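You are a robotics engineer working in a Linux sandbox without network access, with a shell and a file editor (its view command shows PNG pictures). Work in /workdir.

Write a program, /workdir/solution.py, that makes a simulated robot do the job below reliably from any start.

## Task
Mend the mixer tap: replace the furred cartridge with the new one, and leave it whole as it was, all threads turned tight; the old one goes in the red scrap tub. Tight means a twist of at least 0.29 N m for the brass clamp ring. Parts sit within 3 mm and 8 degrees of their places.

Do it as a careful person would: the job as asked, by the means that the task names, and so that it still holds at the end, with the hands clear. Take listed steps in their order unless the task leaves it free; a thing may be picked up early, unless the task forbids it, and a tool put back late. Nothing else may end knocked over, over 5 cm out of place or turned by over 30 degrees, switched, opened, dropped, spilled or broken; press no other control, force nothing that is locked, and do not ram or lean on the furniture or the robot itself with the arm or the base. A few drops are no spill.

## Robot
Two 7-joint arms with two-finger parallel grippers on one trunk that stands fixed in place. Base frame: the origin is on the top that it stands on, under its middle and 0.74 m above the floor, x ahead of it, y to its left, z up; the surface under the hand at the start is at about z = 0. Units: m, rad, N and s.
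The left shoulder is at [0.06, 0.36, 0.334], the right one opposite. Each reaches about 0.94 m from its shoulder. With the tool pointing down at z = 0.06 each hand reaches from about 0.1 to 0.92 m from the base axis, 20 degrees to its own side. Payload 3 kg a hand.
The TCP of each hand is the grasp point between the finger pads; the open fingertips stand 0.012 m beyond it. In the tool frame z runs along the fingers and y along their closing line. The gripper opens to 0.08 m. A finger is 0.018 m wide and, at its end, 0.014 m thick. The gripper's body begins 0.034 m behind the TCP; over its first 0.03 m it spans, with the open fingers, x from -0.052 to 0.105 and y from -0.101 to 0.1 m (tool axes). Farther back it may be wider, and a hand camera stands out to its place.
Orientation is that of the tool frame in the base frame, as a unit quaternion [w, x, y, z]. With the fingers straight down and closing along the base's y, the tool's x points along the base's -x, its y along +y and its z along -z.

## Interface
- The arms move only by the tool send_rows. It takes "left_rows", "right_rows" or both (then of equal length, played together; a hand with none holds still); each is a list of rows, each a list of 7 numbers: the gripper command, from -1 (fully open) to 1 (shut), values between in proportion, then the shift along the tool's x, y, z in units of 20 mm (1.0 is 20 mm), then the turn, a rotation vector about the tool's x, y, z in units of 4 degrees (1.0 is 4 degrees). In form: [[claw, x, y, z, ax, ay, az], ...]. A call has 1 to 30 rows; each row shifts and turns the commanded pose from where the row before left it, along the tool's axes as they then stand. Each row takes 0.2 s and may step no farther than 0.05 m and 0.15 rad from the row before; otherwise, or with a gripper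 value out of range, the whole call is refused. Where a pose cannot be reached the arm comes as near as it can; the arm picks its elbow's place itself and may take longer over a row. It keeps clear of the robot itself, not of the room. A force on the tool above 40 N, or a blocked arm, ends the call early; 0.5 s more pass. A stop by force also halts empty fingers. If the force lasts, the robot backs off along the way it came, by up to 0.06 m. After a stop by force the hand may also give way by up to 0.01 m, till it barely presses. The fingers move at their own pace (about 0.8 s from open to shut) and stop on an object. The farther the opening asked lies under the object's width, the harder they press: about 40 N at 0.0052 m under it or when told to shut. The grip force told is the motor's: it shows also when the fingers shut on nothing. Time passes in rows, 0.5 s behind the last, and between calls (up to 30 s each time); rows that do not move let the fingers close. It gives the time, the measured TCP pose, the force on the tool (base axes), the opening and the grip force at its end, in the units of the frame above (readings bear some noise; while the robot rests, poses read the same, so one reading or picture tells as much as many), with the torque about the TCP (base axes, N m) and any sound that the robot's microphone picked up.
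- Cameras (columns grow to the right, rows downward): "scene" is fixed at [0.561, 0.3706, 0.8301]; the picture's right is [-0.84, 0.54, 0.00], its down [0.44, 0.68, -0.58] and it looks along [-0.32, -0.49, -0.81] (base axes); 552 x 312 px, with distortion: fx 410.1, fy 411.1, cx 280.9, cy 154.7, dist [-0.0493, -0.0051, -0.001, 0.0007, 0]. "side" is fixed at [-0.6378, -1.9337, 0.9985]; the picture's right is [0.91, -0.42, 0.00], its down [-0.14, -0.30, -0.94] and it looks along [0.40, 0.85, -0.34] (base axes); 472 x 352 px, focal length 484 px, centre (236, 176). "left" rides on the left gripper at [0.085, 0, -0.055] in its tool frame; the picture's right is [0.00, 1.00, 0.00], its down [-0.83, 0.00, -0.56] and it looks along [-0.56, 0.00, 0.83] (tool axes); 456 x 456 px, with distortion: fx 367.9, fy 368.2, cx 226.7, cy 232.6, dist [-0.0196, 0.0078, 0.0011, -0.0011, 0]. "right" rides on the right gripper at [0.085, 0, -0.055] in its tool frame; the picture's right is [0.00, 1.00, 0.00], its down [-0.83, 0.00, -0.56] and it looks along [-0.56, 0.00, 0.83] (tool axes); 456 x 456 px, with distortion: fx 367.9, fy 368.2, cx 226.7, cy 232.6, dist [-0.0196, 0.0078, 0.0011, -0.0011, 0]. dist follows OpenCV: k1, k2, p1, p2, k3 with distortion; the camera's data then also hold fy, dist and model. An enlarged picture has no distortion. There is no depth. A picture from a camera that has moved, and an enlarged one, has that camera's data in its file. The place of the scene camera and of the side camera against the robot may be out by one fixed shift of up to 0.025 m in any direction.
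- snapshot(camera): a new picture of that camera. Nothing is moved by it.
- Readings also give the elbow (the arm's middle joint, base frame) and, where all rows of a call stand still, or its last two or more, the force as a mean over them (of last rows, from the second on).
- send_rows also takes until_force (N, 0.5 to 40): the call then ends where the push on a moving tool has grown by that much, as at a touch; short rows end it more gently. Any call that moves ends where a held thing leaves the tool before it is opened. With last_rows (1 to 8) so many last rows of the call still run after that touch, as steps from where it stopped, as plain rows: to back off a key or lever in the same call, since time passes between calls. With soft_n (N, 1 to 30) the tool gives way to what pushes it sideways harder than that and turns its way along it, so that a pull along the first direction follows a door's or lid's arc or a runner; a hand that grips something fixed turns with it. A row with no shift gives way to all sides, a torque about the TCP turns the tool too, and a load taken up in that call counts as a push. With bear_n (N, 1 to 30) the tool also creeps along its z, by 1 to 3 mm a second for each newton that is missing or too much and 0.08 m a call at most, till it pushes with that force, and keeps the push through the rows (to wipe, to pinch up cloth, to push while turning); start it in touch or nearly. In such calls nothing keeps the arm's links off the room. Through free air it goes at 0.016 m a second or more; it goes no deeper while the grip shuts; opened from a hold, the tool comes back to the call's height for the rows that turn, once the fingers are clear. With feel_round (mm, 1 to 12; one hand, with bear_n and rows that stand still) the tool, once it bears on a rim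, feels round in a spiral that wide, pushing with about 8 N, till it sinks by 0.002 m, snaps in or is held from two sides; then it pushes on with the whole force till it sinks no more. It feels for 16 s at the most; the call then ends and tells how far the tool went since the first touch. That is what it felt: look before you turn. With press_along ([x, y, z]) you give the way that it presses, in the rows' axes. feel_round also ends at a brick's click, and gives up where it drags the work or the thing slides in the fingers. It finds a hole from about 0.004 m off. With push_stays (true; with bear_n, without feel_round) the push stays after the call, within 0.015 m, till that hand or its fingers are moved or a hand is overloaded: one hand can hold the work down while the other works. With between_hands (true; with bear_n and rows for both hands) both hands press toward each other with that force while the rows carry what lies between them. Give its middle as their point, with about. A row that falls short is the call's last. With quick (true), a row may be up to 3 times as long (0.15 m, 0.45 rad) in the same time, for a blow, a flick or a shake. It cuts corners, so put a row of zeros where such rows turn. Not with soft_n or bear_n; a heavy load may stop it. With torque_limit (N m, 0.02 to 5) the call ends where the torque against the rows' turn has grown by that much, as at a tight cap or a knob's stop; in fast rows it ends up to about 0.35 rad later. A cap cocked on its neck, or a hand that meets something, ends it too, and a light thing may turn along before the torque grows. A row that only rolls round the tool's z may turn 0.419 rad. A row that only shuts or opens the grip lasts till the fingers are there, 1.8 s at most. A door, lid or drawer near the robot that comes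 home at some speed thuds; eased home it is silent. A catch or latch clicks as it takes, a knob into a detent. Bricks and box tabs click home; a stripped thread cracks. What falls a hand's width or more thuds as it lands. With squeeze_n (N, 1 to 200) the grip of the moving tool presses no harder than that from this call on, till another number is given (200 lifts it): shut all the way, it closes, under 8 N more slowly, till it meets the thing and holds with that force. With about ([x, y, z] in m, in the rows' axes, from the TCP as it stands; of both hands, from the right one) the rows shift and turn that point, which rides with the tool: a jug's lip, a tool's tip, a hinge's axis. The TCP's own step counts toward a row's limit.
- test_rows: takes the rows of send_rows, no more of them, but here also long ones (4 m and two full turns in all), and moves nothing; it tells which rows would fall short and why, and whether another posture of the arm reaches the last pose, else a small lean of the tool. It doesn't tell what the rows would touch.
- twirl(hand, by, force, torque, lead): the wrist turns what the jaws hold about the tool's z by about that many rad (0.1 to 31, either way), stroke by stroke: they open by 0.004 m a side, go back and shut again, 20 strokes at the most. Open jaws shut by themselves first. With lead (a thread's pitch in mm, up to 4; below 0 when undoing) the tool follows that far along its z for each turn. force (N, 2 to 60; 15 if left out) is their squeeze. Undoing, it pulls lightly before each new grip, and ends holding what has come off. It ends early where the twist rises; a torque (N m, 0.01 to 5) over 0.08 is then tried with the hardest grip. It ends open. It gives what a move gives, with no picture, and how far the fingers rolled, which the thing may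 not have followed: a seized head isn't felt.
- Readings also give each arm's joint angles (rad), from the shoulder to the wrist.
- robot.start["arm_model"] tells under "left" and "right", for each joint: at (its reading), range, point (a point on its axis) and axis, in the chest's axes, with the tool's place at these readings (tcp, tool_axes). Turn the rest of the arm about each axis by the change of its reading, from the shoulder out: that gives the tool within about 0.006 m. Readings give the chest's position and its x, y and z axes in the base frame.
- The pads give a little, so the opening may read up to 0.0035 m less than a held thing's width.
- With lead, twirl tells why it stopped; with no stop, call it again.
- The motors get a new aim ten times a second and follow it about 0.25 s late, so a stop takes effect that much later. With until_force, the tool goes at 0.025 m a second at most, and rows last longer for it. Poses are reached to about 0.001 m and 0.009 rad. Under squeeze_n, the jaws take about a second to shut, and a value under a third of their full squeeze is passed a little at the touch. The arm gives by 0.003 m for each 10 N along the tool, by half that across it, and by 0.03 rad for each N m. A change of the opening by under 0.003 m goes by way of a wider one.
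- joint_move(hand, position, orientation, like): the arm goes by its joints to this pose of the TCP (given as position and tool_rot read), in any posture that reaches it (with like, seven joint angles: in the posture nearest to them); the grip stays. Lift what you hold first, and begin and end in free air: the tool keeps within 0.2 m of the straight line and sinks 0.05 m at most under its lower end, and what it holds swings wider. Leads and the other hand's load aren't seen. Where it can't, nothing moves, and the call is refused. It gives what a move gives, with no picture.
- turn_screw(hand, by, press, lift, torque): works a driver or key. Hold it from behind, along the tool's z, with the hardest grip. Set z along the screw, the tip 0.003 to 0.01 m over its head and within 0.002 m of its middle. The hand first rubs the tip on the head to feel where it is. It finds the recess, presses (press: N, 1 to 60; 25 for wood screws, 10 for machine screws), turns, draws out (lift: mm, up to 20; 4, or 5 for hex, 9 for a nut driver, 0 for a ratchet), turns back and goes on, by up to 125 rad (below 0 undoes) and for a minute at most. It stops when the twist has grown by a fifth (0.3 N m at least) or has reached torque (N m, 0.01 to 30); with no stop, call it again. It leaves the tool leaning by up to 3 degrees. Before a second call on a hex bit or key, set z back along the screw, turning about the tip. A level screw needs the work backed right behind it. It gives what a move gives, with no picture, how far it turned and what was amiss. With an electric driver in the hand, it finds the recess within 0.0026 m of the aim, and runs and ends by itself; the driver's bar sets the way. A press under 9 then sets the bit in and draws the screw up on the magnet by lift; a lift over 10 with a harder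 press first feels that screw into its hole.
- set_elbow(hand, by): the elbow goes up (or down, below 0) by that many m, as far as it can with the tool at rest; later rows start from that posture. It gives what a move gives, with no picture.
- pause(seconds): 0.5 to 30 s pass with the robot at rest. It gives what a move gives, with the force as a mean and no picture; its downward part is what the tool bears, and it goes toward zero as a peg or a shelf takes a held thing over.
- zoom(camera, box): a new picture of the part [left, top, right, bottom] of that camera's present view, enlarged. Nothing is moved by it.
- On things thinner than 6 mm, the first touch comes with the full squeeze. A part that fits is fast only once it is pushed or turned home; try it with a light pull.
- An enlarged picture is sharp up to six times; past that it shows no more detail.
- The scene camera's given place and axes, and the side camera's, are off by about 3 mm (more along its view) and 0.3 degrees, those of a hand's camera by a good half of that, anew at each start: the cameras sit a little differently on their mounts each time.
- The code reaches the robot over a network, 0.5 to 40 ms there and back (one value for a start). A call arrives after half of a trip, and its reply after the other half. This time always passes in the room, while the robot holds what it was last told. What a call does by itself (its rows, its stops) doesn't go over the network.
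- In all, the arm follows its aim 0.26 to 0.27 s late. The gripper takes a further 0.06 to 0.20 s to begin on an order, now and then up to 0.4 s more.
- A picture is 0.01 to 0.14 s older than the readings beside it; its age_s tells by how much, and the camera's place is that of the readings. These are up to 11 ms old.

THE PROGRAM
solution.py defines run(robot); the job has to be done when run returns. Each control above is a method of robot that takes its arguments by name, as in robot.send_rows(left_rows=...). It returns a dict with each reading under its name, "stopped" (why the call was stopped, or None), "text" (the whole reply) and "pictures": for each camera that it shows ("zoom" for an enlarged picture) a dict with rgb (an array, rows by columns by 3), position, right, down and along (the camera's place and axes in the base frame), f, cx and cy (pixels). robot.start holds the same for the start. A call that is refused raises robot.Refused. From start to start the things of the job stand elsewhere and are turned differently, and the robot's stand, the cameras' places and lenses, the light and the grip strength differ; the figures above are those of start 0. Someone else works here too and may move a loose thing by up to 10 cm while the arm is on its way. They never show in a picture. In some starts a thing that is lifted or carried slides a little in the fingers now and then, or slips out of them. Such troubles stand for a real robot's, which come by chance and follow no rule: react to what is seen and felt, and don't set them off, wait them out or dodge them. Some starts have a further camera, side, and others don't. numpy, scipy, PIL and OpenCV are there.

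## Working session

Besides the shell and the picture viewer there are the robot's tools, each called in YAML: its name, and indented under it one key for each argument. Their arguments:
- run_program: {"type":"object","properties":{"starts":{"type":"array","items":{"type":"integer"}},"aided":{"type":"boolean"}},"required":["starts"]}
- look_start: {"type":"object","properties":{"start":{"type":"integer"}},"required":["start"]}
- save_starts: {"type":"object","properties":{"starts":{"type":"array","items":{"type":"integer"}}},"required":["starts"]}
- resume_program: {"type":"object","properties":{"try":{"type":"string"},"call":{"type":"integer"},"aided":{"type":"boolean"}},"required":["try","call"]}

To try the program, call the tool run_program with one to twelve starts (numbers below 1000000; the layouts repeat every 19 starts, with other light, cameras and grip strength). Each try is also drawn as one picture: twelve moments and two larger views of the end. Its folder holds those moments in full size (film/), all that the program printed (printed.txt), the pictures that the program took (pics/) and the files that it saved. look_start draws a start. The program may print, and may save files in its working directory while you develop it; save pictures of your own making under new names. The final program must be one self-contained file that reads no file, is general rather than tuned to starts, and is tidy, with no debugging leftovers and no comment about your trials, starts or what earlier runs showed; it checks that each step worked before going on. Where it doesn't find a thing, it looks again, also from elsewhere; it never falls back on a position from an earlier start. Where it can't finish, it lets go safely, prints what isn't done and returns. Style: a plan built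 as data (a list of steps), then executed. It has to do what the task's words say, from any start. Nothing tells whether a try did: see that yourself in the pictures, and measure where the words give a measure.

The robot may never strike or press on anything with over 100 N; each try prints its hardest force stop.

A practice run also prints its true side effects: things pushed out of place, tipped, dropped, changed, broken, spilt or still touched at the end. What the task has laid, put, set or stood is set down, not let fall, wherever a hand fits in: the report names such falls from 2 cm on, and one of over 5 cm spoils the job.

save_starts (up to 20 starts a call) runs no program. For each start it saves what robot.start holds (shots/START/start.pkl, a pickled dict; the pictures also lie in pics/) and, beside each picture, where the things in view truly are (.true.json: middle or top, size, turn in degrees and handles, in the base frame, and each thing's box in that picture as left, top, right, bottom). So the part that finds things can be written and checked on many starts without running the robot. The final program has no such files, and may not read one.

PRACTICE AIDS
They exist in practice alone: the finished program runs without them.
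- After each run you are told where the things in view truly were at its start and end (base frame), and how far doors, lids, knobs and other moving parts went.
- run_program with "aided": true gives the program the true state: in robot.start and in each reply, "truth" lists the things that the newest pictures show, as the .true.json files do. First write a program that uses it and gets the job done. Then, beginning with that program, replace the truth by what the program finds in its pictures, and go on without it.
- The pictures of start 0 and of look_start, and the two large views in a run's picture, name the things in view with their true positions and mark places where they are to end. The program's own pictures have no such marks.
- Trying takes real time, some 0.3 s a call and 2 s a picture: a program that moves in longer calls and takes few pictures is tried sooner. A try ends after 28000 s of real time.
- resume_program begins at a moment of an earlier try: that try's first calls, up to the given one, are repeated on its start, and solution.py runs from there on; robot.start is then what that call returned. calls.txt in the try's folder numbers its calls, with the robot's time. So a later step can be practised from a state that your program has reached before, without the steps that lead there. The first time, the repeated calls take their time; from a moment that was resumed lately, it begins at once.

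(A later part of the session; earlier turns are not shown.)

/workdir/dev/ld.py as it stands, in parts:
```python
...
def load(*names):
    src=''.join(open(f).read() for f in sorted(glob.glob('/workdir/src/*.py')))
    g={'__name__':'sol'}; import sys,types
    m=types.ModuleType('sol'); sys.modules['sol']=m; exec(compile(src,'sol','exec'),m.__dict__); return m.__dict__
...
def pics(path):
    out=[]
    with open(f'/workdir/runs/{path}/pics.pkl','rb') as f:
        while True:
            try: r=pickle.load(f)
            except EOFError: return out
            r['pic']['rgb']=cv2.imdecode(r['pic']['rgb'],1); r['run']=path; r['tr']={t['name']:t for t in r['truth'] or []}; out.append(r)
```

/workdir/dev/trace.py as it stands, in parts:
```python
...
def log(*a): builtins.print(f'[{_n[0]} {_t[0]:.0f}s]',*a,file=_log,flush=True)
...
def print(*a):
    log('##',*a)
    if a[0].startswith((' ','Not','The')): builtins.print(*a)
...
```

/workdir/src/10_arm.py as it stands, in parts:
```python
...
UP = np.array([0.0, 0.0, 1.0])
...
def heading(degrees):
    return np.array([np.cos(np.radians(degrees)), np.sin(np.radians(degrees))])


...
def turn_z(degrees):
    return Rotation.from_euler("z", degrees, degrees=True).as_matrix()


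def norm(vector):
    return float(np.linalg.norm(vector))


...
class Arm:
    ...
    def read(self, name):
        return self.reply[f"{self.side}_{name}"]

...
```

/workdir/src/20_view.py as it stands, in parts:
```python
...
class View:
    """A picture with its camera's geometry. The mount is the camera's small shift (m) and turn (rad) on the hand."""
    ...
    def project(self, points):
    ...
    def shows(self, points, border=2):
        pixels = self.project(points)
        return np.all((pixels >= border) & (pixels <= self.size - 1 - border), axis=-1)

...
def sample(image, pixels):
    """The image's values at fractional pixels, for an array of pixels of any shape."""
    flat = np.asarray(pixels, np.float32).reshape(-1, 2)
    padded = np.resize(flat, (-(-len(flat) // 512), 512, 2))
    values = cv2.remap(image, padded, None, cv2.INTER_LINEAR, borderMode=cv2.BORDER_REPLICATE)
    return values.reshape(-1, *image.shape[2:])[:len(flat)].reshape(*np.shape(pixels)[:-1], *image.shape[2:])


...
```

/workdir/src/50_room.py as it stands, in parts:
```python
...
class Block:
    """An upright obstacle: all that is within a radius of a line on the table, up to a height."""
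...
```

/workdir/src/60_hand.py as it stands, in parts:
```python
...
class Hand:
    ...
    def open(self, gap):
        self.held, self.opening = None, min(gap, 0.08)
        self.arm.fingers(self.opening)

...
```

View /tmp/m.png

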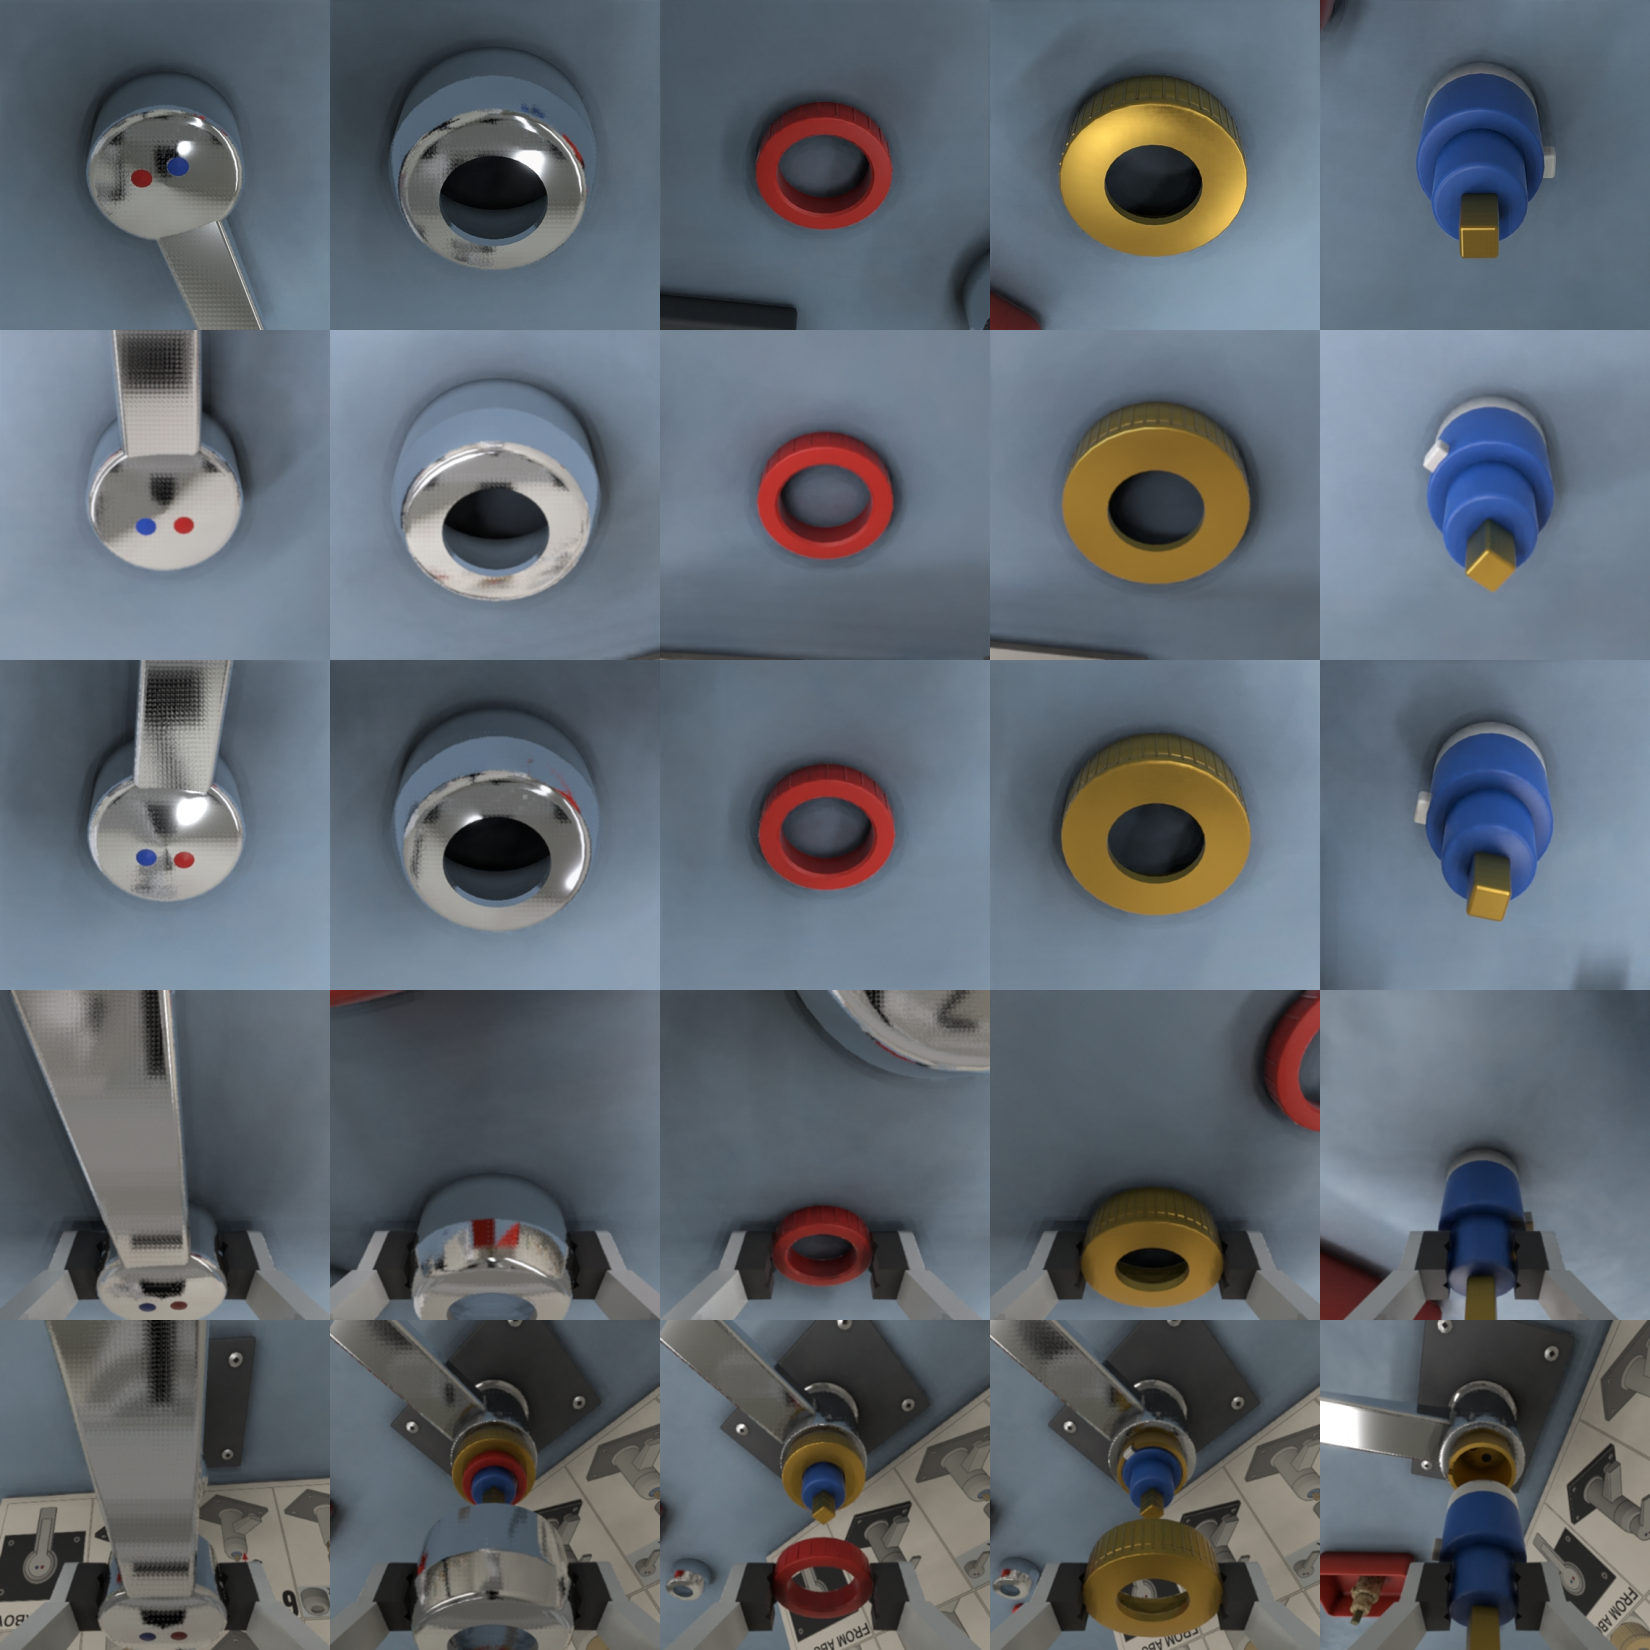

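```bash
cd /workdir && cat > src/40_parts.py <<'E'
# ---------------------------------------------------------------- the parts

class Shape:
    """A turned body with some straight edges. All is given in mm, with the middle of the foot as the origin.

    The section is a closed list of (radius, height); the rims are those of its corners that show as circles.
    """

    def __init__(self, section, rims, lines=()):
        self.section = np.zeros((400, 160), np.uint8)
        cv2.fillPoly(self.section, [np.int32(np.round(4 * np.array(section) + (0, 20)))], 1)
        angles = np.radians(np.arange(0, 360, 5))
        round_, along = np.c_[np.cos(angles), np.sin(angles), 0 * angles], np.c_[-np.sin(angles), np.cos(angles), 0 * angles]
        points = [radius * round_ + height * UP for radius, height in rims]
        tangents = [along] * len(rims)
        for start, end in np.array(lines, float):
            points.append(np.linspace(start, end, int(np.clip(norm(end - start), 5, 20)) + 2)[1:-1])
            tangents.append(np.tile((end - start) / norm(end - start), (len(points[-1]), 1)))
        self.points, self.tangents = np.concatenate(points) / 1000, np.concatenate(tangents)

    def in_sight(self, points, eye):
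        """Which points the body does not hide from an eye."""
        rays = (eye - points) / np.linalg.norm(eye - points, axis=1, keepdims=True)
        way = 4000 * (points[:, None] + rays[:, None] * np.arange(0.0025, 0.07, 0.001)[:, None])
        rows = np.clip(way[..., 2] + 20.5, 0, 399).astype(int)
        columns = np.clip(np.hypot(way[..., 0], way[..., 1]) + 0.5, 0, 159).astype(int)
        return ~self.section[rows, columns].any(axis=1)


def outline(corners):
    return list(zip(corners, corners[1:] + corners[:1]))


LEVER = Shape([(0, 0), (20.5, 0), (20.5, 23), (0, 26)], [(21, 23)],
              [((24, y, 26), (86, y, 33)) for y in (-10, 10)])
DOME = Shape([(25, 0), (27, 0), (27, 18), (23, 32), (13, 34), (13, 32), (22, 30), (25, 18)],
             [(27, 0), (27, 18), (23.5, 32), (13, 34)])
STOP_RING = Shape([(13, 0), (17.5, 0), (17.5, 9), (13, 9)], [(17.5, 0), (17.5, 9), (13, 9), (13, 0)])
CLAMP_RING = Shape([(21, 0), (23.5, 0), (23.5, 16), (12.5, 16), (12.5, 13), (21, 13)],
                   [(23.5, 0), (23.5, 16), (12.5, 16), (12.5, 13)])
CARTRIDGE = Shape([(0, 0), (17.5, 0), (17.5, 38), (12, 38), (12, 56), (4, 56), (4, 71), (0, 71)],
                  [(17.5, 0), (17.5, 4), (17.5, 38), (12, 38), (12, 56)],
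                  outline([(4.5, 4.5, 72), (-4.5, 4.5, 72), (-4.5, -4.5, 72), (4.5, -4.5, 72)])
                  + [((x, y, 57), (x, y, 72)) for x in (-4.5, 4.5) for y in (-4.5, 4.5)])


@dataclass(eq=False)
class Part:
    """A part of the tap. Its spot is that of its foot; its yaw points along the handle or at the lug."""
    name: str
    shape: Shape
    radius: float
    height: float
    width: float
    grip: float
    seat: float
    press: float
    keyed: bool = False
    handle: float = 0.0
    place: str = "tap"
    spot: np.ndarray = None

    def outline(self):
        """Points that span the part's underside."""
        rim = [[*(self.radius * heading(angle)), 0.0] for angle in range(0, 360, 30)]
        handle = [[x, y, 0.01] for x in np.arange(0.03, self.handle + 0.005, 0.015) for y in (-0.01, 0.01)]
        return np.array([[0.0, 0.0, 0.0], *rim, *handle])

    def block(self):
        return Block(self.spot[:2], self.spot[:2] + max(self.handle - 0.015, 0) * heading(self.spot[3]),
                     self.radius, self.spot[2] + self.height)


def make_parts():
    return {
        "lever": Part("lever", LEVER, 0.021, 0.034, 0.042, 0.0145, 0.139, 14.0, keyed=True, handle=0.09),
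        "dome": Part("chrome dome", DOME, 0.027, 0.034, 0.054, 0.019, 0.103, 14.0),
        "stop ring": Part("red stop ring", STOP_RING, 0.018, 0.009, 0.035, 0.0135, 0.121, 4.0),
        "clamp ring": Part("brass clamp ring", CLAMP_RING, 0.024, 0.016, 0.047, 0.0165, 0.105, 4.0),
        "old cartridge": Part("furred cartridge", CARTRIDGE, 0.02, 0.073, 0.024, 0.052, 0.081, 6.0),
        "new cartridge": Part("new cartridge", CARTRIDGE, 0.02, 0.073, 0.024, 0.052, 0.081, 6.0, keyed=True, place="table"),
    }


def fit_edges(view, shape, frame, spans, hidden=None):
    """Moves a shape within the given spans until its edges lie on those of the picture.

    frame(state) gives the shape's axes and origin. Gives the state and the share of the edges that are seen.
    """
    image = np.log(cv2.GaussianBlur(view.rgb, (0, 0), 0.8) + 20)
    spans, state = np.array(spans, float), np.zeros(len(spans))
    side = int(round(6000 ** (1 / len(spans)))) // 2
    grid = np.array(list(product(np.linspace(-1, 1, 2 * min(side, 10) + 1), repeat=len(spans))))
    offsets = np.arange(-160, 161) * 0.5

    def pixels(at, points):
        turn, origin = frame(at)
        return view.project(points @ turn.T + origin)

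    for share in (1.0, 0.4, 0.15, 0.06):
        turn, origin = frame(state)
        seen = shape.in_sight(shape.points, (view.eye - origin) @ turn) & view.shows(shape.points @ turn.T + origin, 4)
        if hidden:
            seen &= ~hidden(shape.points @ turn.T + origin)
        if seen.sum() < 15:
            return state, 0.0
        points = shape.points[seen]
        here = pixels(state, points)
        normals = (pixels(state, points + 1e-4 * shape.tangents[seen]) - here)[:, ::-1] * (1, -1)
        normals /= np.linalg.norm(normals, axis=1, keepdims=True) + 1e-12
        slopes = np.array([np.sum((pixels(state + step, points) - here) * normals, axis=1) for step in np.diag(0.01 * spans)])
        across = sample(image, here[:, None] + offsets[:, None] * normals[:, None])
        strength = np.linalg.norm(ndimage.gaussian_filter1d(across, 1.5, axis=1, order=1), axis=-1)
        edges = strength / (strength + 0.03) * (strength / (ndimage.maximum_filter1d(strength, 9, axis=1) + 1e-9)) ** 2
        shifts = 200 * share * slopes
        blur = max(1.0, 0.4 * np.sqrt(np.mean(np.sum(shifts ** 2, axis=0))) / min(side, 10))
        smooth = ndimage.gaussian_filter1d(edges, blur, axis=1)
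        index = np.clip(np.round(grid @ shifts).astype(int) + 160, 0, 320)
        trials = state + grid * share * spans
        scores = smooth[np.arange(len(points)), index].mean(axis=1) * (1 - 0.03 * np.mean((trials / spans) ** 2, axis=1))
        state = trials[scores.argmax()]
    found = ndimage.maximum_filter1d(edges, 5, axis=1)[np.arange(len(points)), index[scores.argmax()]]
    return state, float(np.mean(found > 0.3))


E
cat > dev/vis.py <<'E'
import sys; sys.path.insert(0,'/workdir/dev'); from ld import *; G=load(); globals().update(G)
from PIL import Image
np.set_printoptions(precision=2,suppress=True,linewidth=170)
PARTS={p.name:p for p in make_parts().values()}
def tspot(r,name):
    t=r['tr'].get({'lever':'mixer lever'}.get(name,name))
    if t is None: return None
    yaw=t['yaw']-90; c=np.array(t['centre'][:2])
    if name=='lever': c=c-0.0335*heading(yaw)
    if 'cartridge' in name: c=c-0.0015*heading(yaw)
    return np.r_[c,t['foot_top_z'][0],yaw]
def draw(view,shape,turn,origin,hidden=None,sc=1,col=(0,255,0)):
    im=cv2.resize(view.rgb.astype(np.uint8),None,fx=sc,fy=sc,interpolation=cv2.INTER_CUBIC); P=shape.points@turn.T+origin
    seen=shape.in_sight(shape.points,(view.eye-origin)@turn)
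    if hidden: seen&=~hidden(P)
    for u in (view.project(P[seen])+0.5)*sc-0.5: cv2.circle(im,tuple(np.int32(np.round(u*16))),12,col,-1,cv2.LINE_AA,4)
    return im
def mont(ims,cols,size=None):
    if size: ims=[cv2.resize(i,(size,size),interpolation=cv2.INTER_AREA) for i in ims]
    ims=ims+[0*ims[0]]*(-len(ims)%cols)
    Image.fromarray(np.vstack([np.hstack(ims[k:k+cols]) for k in range(0,len(ims),cols)])).save('/tmp/m.png')
E
cat > /tmp/c.py <<'E'
exec(open('dev/vis.py').read())
import time
ims=[]
runs=['015_start0']+[f'016_start{s}' for s in (1,2,3,4,5,8)]
R=[r for p in runs for r in pics(p)]
for name,part in PARTS.items():
    k=0
    for r in R:
        if r['tag']=='close '+name and r['kind']=='zoom':
            v=View(r['pic'],r['mount']); t=tspot(r,name); t[2]=0; b=r['spots'][name][1]
            fr=lambda s:(turn_z(t[3]+(s[2] if len(s)>2 else 0)),t[:3]+(s[0],s[1],0))
            t0=time.time(); s,q=fit_edges(v,part.shape,fr,[0.005,0.005]+[8]*part.keyed)
            Rz=turn_z(r['pose'][3]).T
            print(name[:9],r['run'][-1],'vs truth',(Rz@np.r_[s[:2],0])[:2]*1e3,'vs set',(Rz@np.r_[t[:2]+s[:2]-b[:2],0])[:2]*1e3,s[2:],round(q,2),round(time.time()-t0,2),end=' |\n' if k%2 else ' | ')
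            if k==0: ims.append(draw(v,part.shape,*fr(s),sc=1.4))
            k+=1
    print()
mont(ims,3)
E
python3 /tmp/c.py
```

```text
lever 1 vs truth [-0.43 -0.21] vs set [0.14 0.  ] [-0.41] 0.76 0.2 | lever 2 vs truth [-0.2  0. ] vs set [0.14 0.11] [-0.24] 0.74 0.13 |
lever 3 vs truth [0.2  0.35] vs set [-0.1  -0.14] [0.24] 0.78 0.06 | lever 5 vs truth [ 1.08 -0.07] vs set [ 0.29 -0.13] [0.28] 0.7 0.07 |
lever 8 vs truth [0.37 0.03] vs set [0.34 0.31] [0.32] 0.91 0.08 | 
chrome do 1 vs truth [ 0.34 -0.56] vs set [ 0.3  -0.49] [] 0.71 0.05 | chrome do 2 vs truth [0.08 0.4 ] vs set [0.62 0.47] [] 0.67 0.04 |
chrome do 3 vs truth [0.81 0.28] vs set [0.94 0.62] [] 0.63 0.04 | chrome do 5 vs truth [1.27 0.54] vs set [0.44 0.48] [] 0.68 0.04 |
chrome do 8 vs truth [0.69 0.44] vs set [0.67 0.2 ] [] 0.7 0.04 | chrome do 8 vs truth [ 0.53 -0.06] vs set [ 0.51 -0.31] [] 0.73 0.04 |

red stop  1 vs truth [1.15 0.52] vs set [0.47 0.2 ] [] 0.74 0.04 | red stop  2 vs truth [ 1.35 -0.07] vs set [1.75 0.43] [] 0.76 0.04 |
red stop  3 vs truth [ 0.63 -0.9 ] vs set [ 0.7  -0.37] [] 0.81 0.04 | red stop  5 vs truth [ 2.42 -0.14] vs set [ 1.88 -0.16] [] 0.78 0.04 |
red stop  8 vs truth [ 1.59 -0.23] vs set [1.76 0.49] [] 0.75 0.04 | 
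brass cla 0 vs truth [0.96 0.24] vs set [0.87 0.37] [] 0.55 0.04 | brass cla 1 vs truth [ 2.04 -0.53] vs set [ 1.85 -0.41] [] 0.55 0.04 |
brass cla 2 vs truth [1.45 0.4 ] vs set [2.39 0.32] [] 0.57 0.04 | brass cla 3 vs truth [0.49 0.4 ] vs set [0.39 0.25] [] 0.74 0.04 |
brass cla 5 vs truth [2.15 0.2 ] vs set [ 1.55 -0.27] [] 0.53 0.04 | brass cla 8 vs truth [ 1.52 -0.41] vs set [1.18 0.01] [] 0.55 0.04 |


new cartr 0 vs truth [ 1.31 -0.53] vs set [2.23 0.66] [4.41] 0.78 0.42 | new cartr 1 vs truth [0.23 0.13] vs set [ 0.23 -1.37] [-1.22] 0.84 0.19 |
new cartr 2 vs truth [1.37 0.  ] vs set [ 1.52 -1.49] [-2.22] 0.87 0.16 | new cartr 3 vs truth [-0.36  0.22] vs set [0.56 1.41] [5.4] 0.76 0.15 |
new cartr 4 vs truth [1.03 0.06] vs set [ 2.09 -0.99] [2.6] 0.76 0.15 | new cartr 5 vs truth [0.64 0.18] vs set [1.01 1.63] [2.35] 0.89 0.16 |
new cartr 8 vs truth [ 0.61 -0.48] vs set [0.96 0.98] [2.89] 0.87 0.14 | new cartr 8 vs truth [ 1.58 -0.27] vs set [ 1.73 -1.76] [-1.62] 0.9 0.15 |
```

View /tmp/m.png

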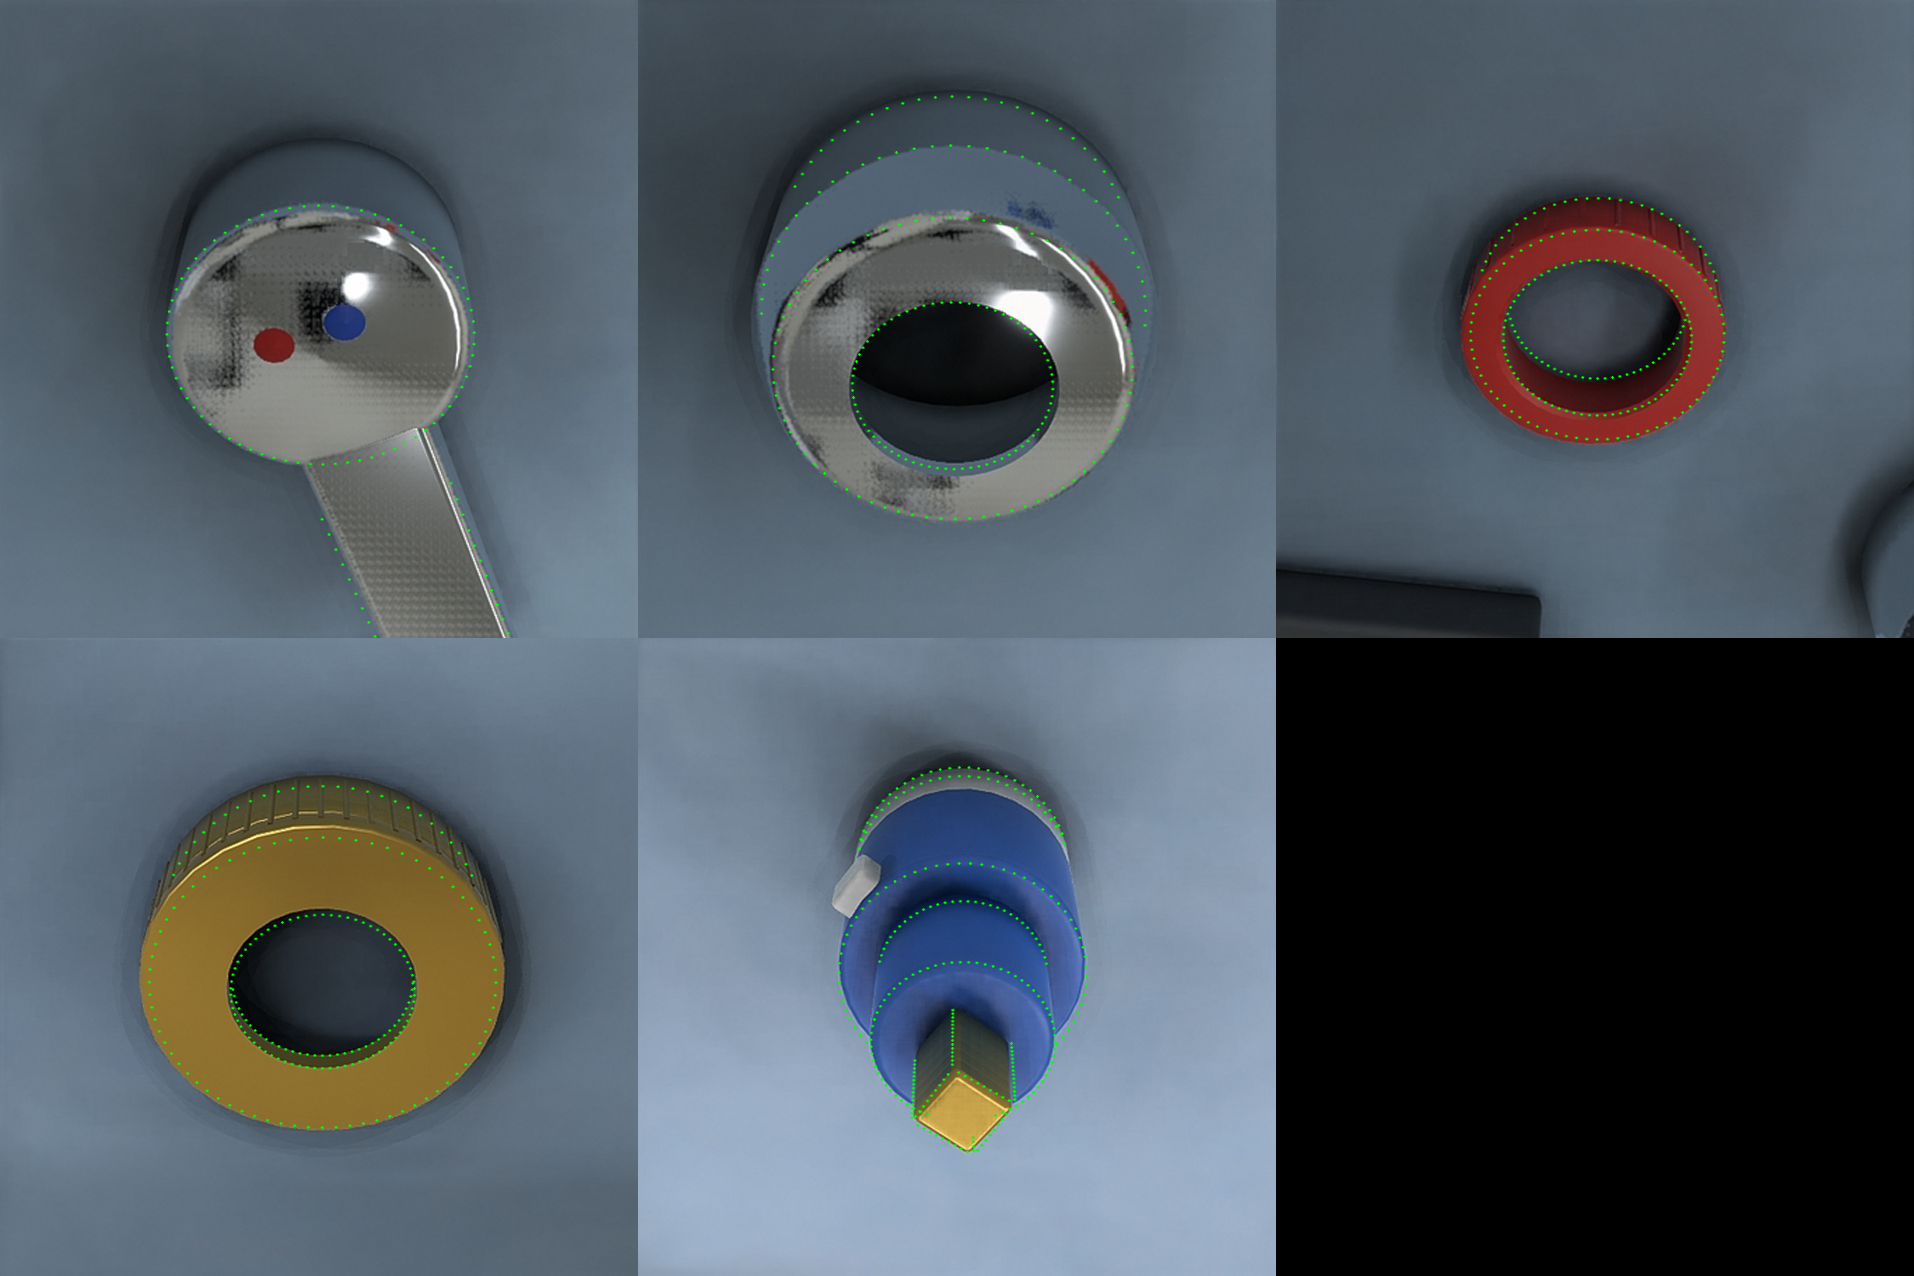

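```bash
cd /workdir && cat > /tmp/c.py <<'E'
exec(open('dev/vis.py').read())
runs=['015_start0']+[f'016_start{s}' for s in (1,2,3,4,5,8)]
R=[r for p in runs for r in pics(p)]
RIMS={'lever':[(21,0),(20.7,23)],'chrome dome':[(27.7,0),(27.7,18),(23.7,32),(13.3,34)],'red stop ring':[(18,0),(18,9.5),(13,9.5),(13,0)],'brass clamp ring':[(24.5,0),(24.5,16),(13,16),(13,13)],'new cartridge':[(17.5,0),(17.5,7),(17.5,37),(12,38),(12,55)]}
def strength(v,im,c,r,z,keep):
    a=np.radians(np.arange(0,360,5))[keep]; rd=np.c_[np.cos(a),np.sin(a),0*a]; tg=np.c_[-np.sin(a),np.cos(a),0*a]
    P=c+(rd*np.asarray(r)[...,None,None]+UP*np.asarray(z)[...,None,None])/1000; u=v.project(P); n=(v.project(P+1e-4*tg)-u)[...,::-1]*(1,-1); n/=np.linalg.norm(n,axis=-1,keepdims=True)
    s=np.linalg.norm(sample(im,u+n)-sample(im,u-n),axis=-1); return s/(s+0.25)*v.shows(P,3)
for name,rims in RIMS.items():
    part=PARTS[name]; D=[]
    for i,r in enumerate(R):
        if (r['tag']=='close '+name and r['kind']=='zoom') or (r['tag']=='hand gripped' and r['held']==name):
            v=View(r['pic'],r['mount']); t=tspot(r,name); t[2]=0; b=r['spots'][name][1]
            c=t[:3] if 'cart' in name else np.r_[0.4*t[:2]+0.6*b[:2],0]
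            D.append(dict(v=v,im=np.log(cv2.GaussianBlur(v.rgb,(0,0),1.0)+20),c0=c,c=c.copy(),Rz=turn_z(r['pose'][3]),held=r['tag']=='hand gripped',pose=r['pose']))
    pts=part.shape.points[:72*len(rims)]
    old=[(21,23)] if name=='lever' else None
    for d in D:
        a=np.radians(np.arange(0,360,5)); d['keep']=[]
        for k,(r,z) in enumerate(rims):
            P=np.c_[r*np.cos(a),r*np.sin(a),z+0*a]/1000
            if name!='lever': P=pts[72*k:72*k+72]
            keep=part.shape.in_sight(P,d['v'].eye-d['c'])
            if d['held']: keep&=abs((P@d['Rz'])[:,1])<0.8*r/1000
            d['keep'].append(keep)
    rims=np.array(rims,float)
    for it in range(5):
        g=np.arange(-8,9)*(0.15 if it<2 else 0.06)
        for d in D:
            sc=np.array([[sum(strength(d['v'],d['im'],d['c']+(x/1e3,y/1e3,0),r,z,k).sum() for (r,z),k in zip(rims,d['keep'])) for y in g[::2]] for x in g[::2]])
            i,j=np.unravel_index(sc.argmax(),sc.shape); d['c']=d['c']+(g[::2][i]/1e3,g[::2][j]/1e3,0)
        for held in (False,True):
            E=[d for d in D if d['held']==held]; bias=np.mean([(d['c']-d['c0'])@d['Rz'] for d in E],0)
            for d in E: d['c']=d['c']-d['Rz']@bias
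            if it==4: print('   bias',held,bias*1e3,'sd',np.std([(d['c']-d['c0'])@d['Rz'] for d in E],0)*1e3,end='')
        q=[]
        for k,(r,z) in enumerate(rims):
            rr,zz=np.meshgrid(r+g*0.7,z+g*1.3,indexing='ij')
            sc=sum(strength(d['v'],d['im'],d['c'],rr,zz,d['keep'][k]).sum(-1) for d in D)/sum(d['keep'][k].sum() for d in D)
            sc=sc-0.004*(zz-RIMS[name][k][1])**2
            i=np.unravel_index(sc.argmax(),sc.shape); rims[k]=rr[i],zz[i]; q.append(sc.max().round(2))
    print('\n',name,rims.round(1).tolist(),np.array(q))
E
time python3 /tmp/c.py
```

```text
   bias False [ 0.12 -0.01  0.  ] sd [0.18 0.23 0.  ]   bias True [-0.2   0.06  0.  ] sd [0.89 0.8  0.  ]
 lever [[20.7, 1.7], [20.8, 23.2]] [0.25 0.34]
   bias False [-0.03  0.01  0.  ] sd [0.18 0.22 0.  ]   bias True [ 0.27 -0.28  0.  ] sd [0.69 0.68 0.  ]
 chrome dome [[27.6, 2.6], [27.8, 22.3], [23.6, 32.8], [13.4, 35.8]] [0.36 0.31 0.34 0.5 ]
   bias False [-0.02 -0.09  0.  ] sd [0.34 0.15 0.  ]   bias True [ 0.12 -0.02  0.  ] sd [0.53 0.19 0.  ]
 red stop ring [[17.9, 2.1], [17.9, 10.4], [12.4, 10.1], [12.5, 2.8]] [0.57 0.55 0.59 0.54]
   bias False [0.09 0.07 0.  ] sd [0.45 0.32 0.  ]   bias True [-0.13  0.09  0.  ] sd [1.5  0.39 0.  ]
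 brass clamp ring [[24.0, 0.5], [24.5, 17.0], [12.7, 17.4], [12.9, 13.9]] [0.48 0.53 0.67 0.68]
   bias False [-0.05 -0.07  0.  ] sd [0.44 0.35 0.  ]   bias True [0.31 0.11 0.  ] sd [0.7  0.33 0.  ]
 new cartridge [[17.0, 1.9], [17.8, 5.5], [17.2, 38.0], [12.0, 40.3], [11.6, 57.7]] [0.48 0.44 0.42 0.36 0.37]
real	0m43.773s
user	0m43.042s
sys	0m0.896s
```

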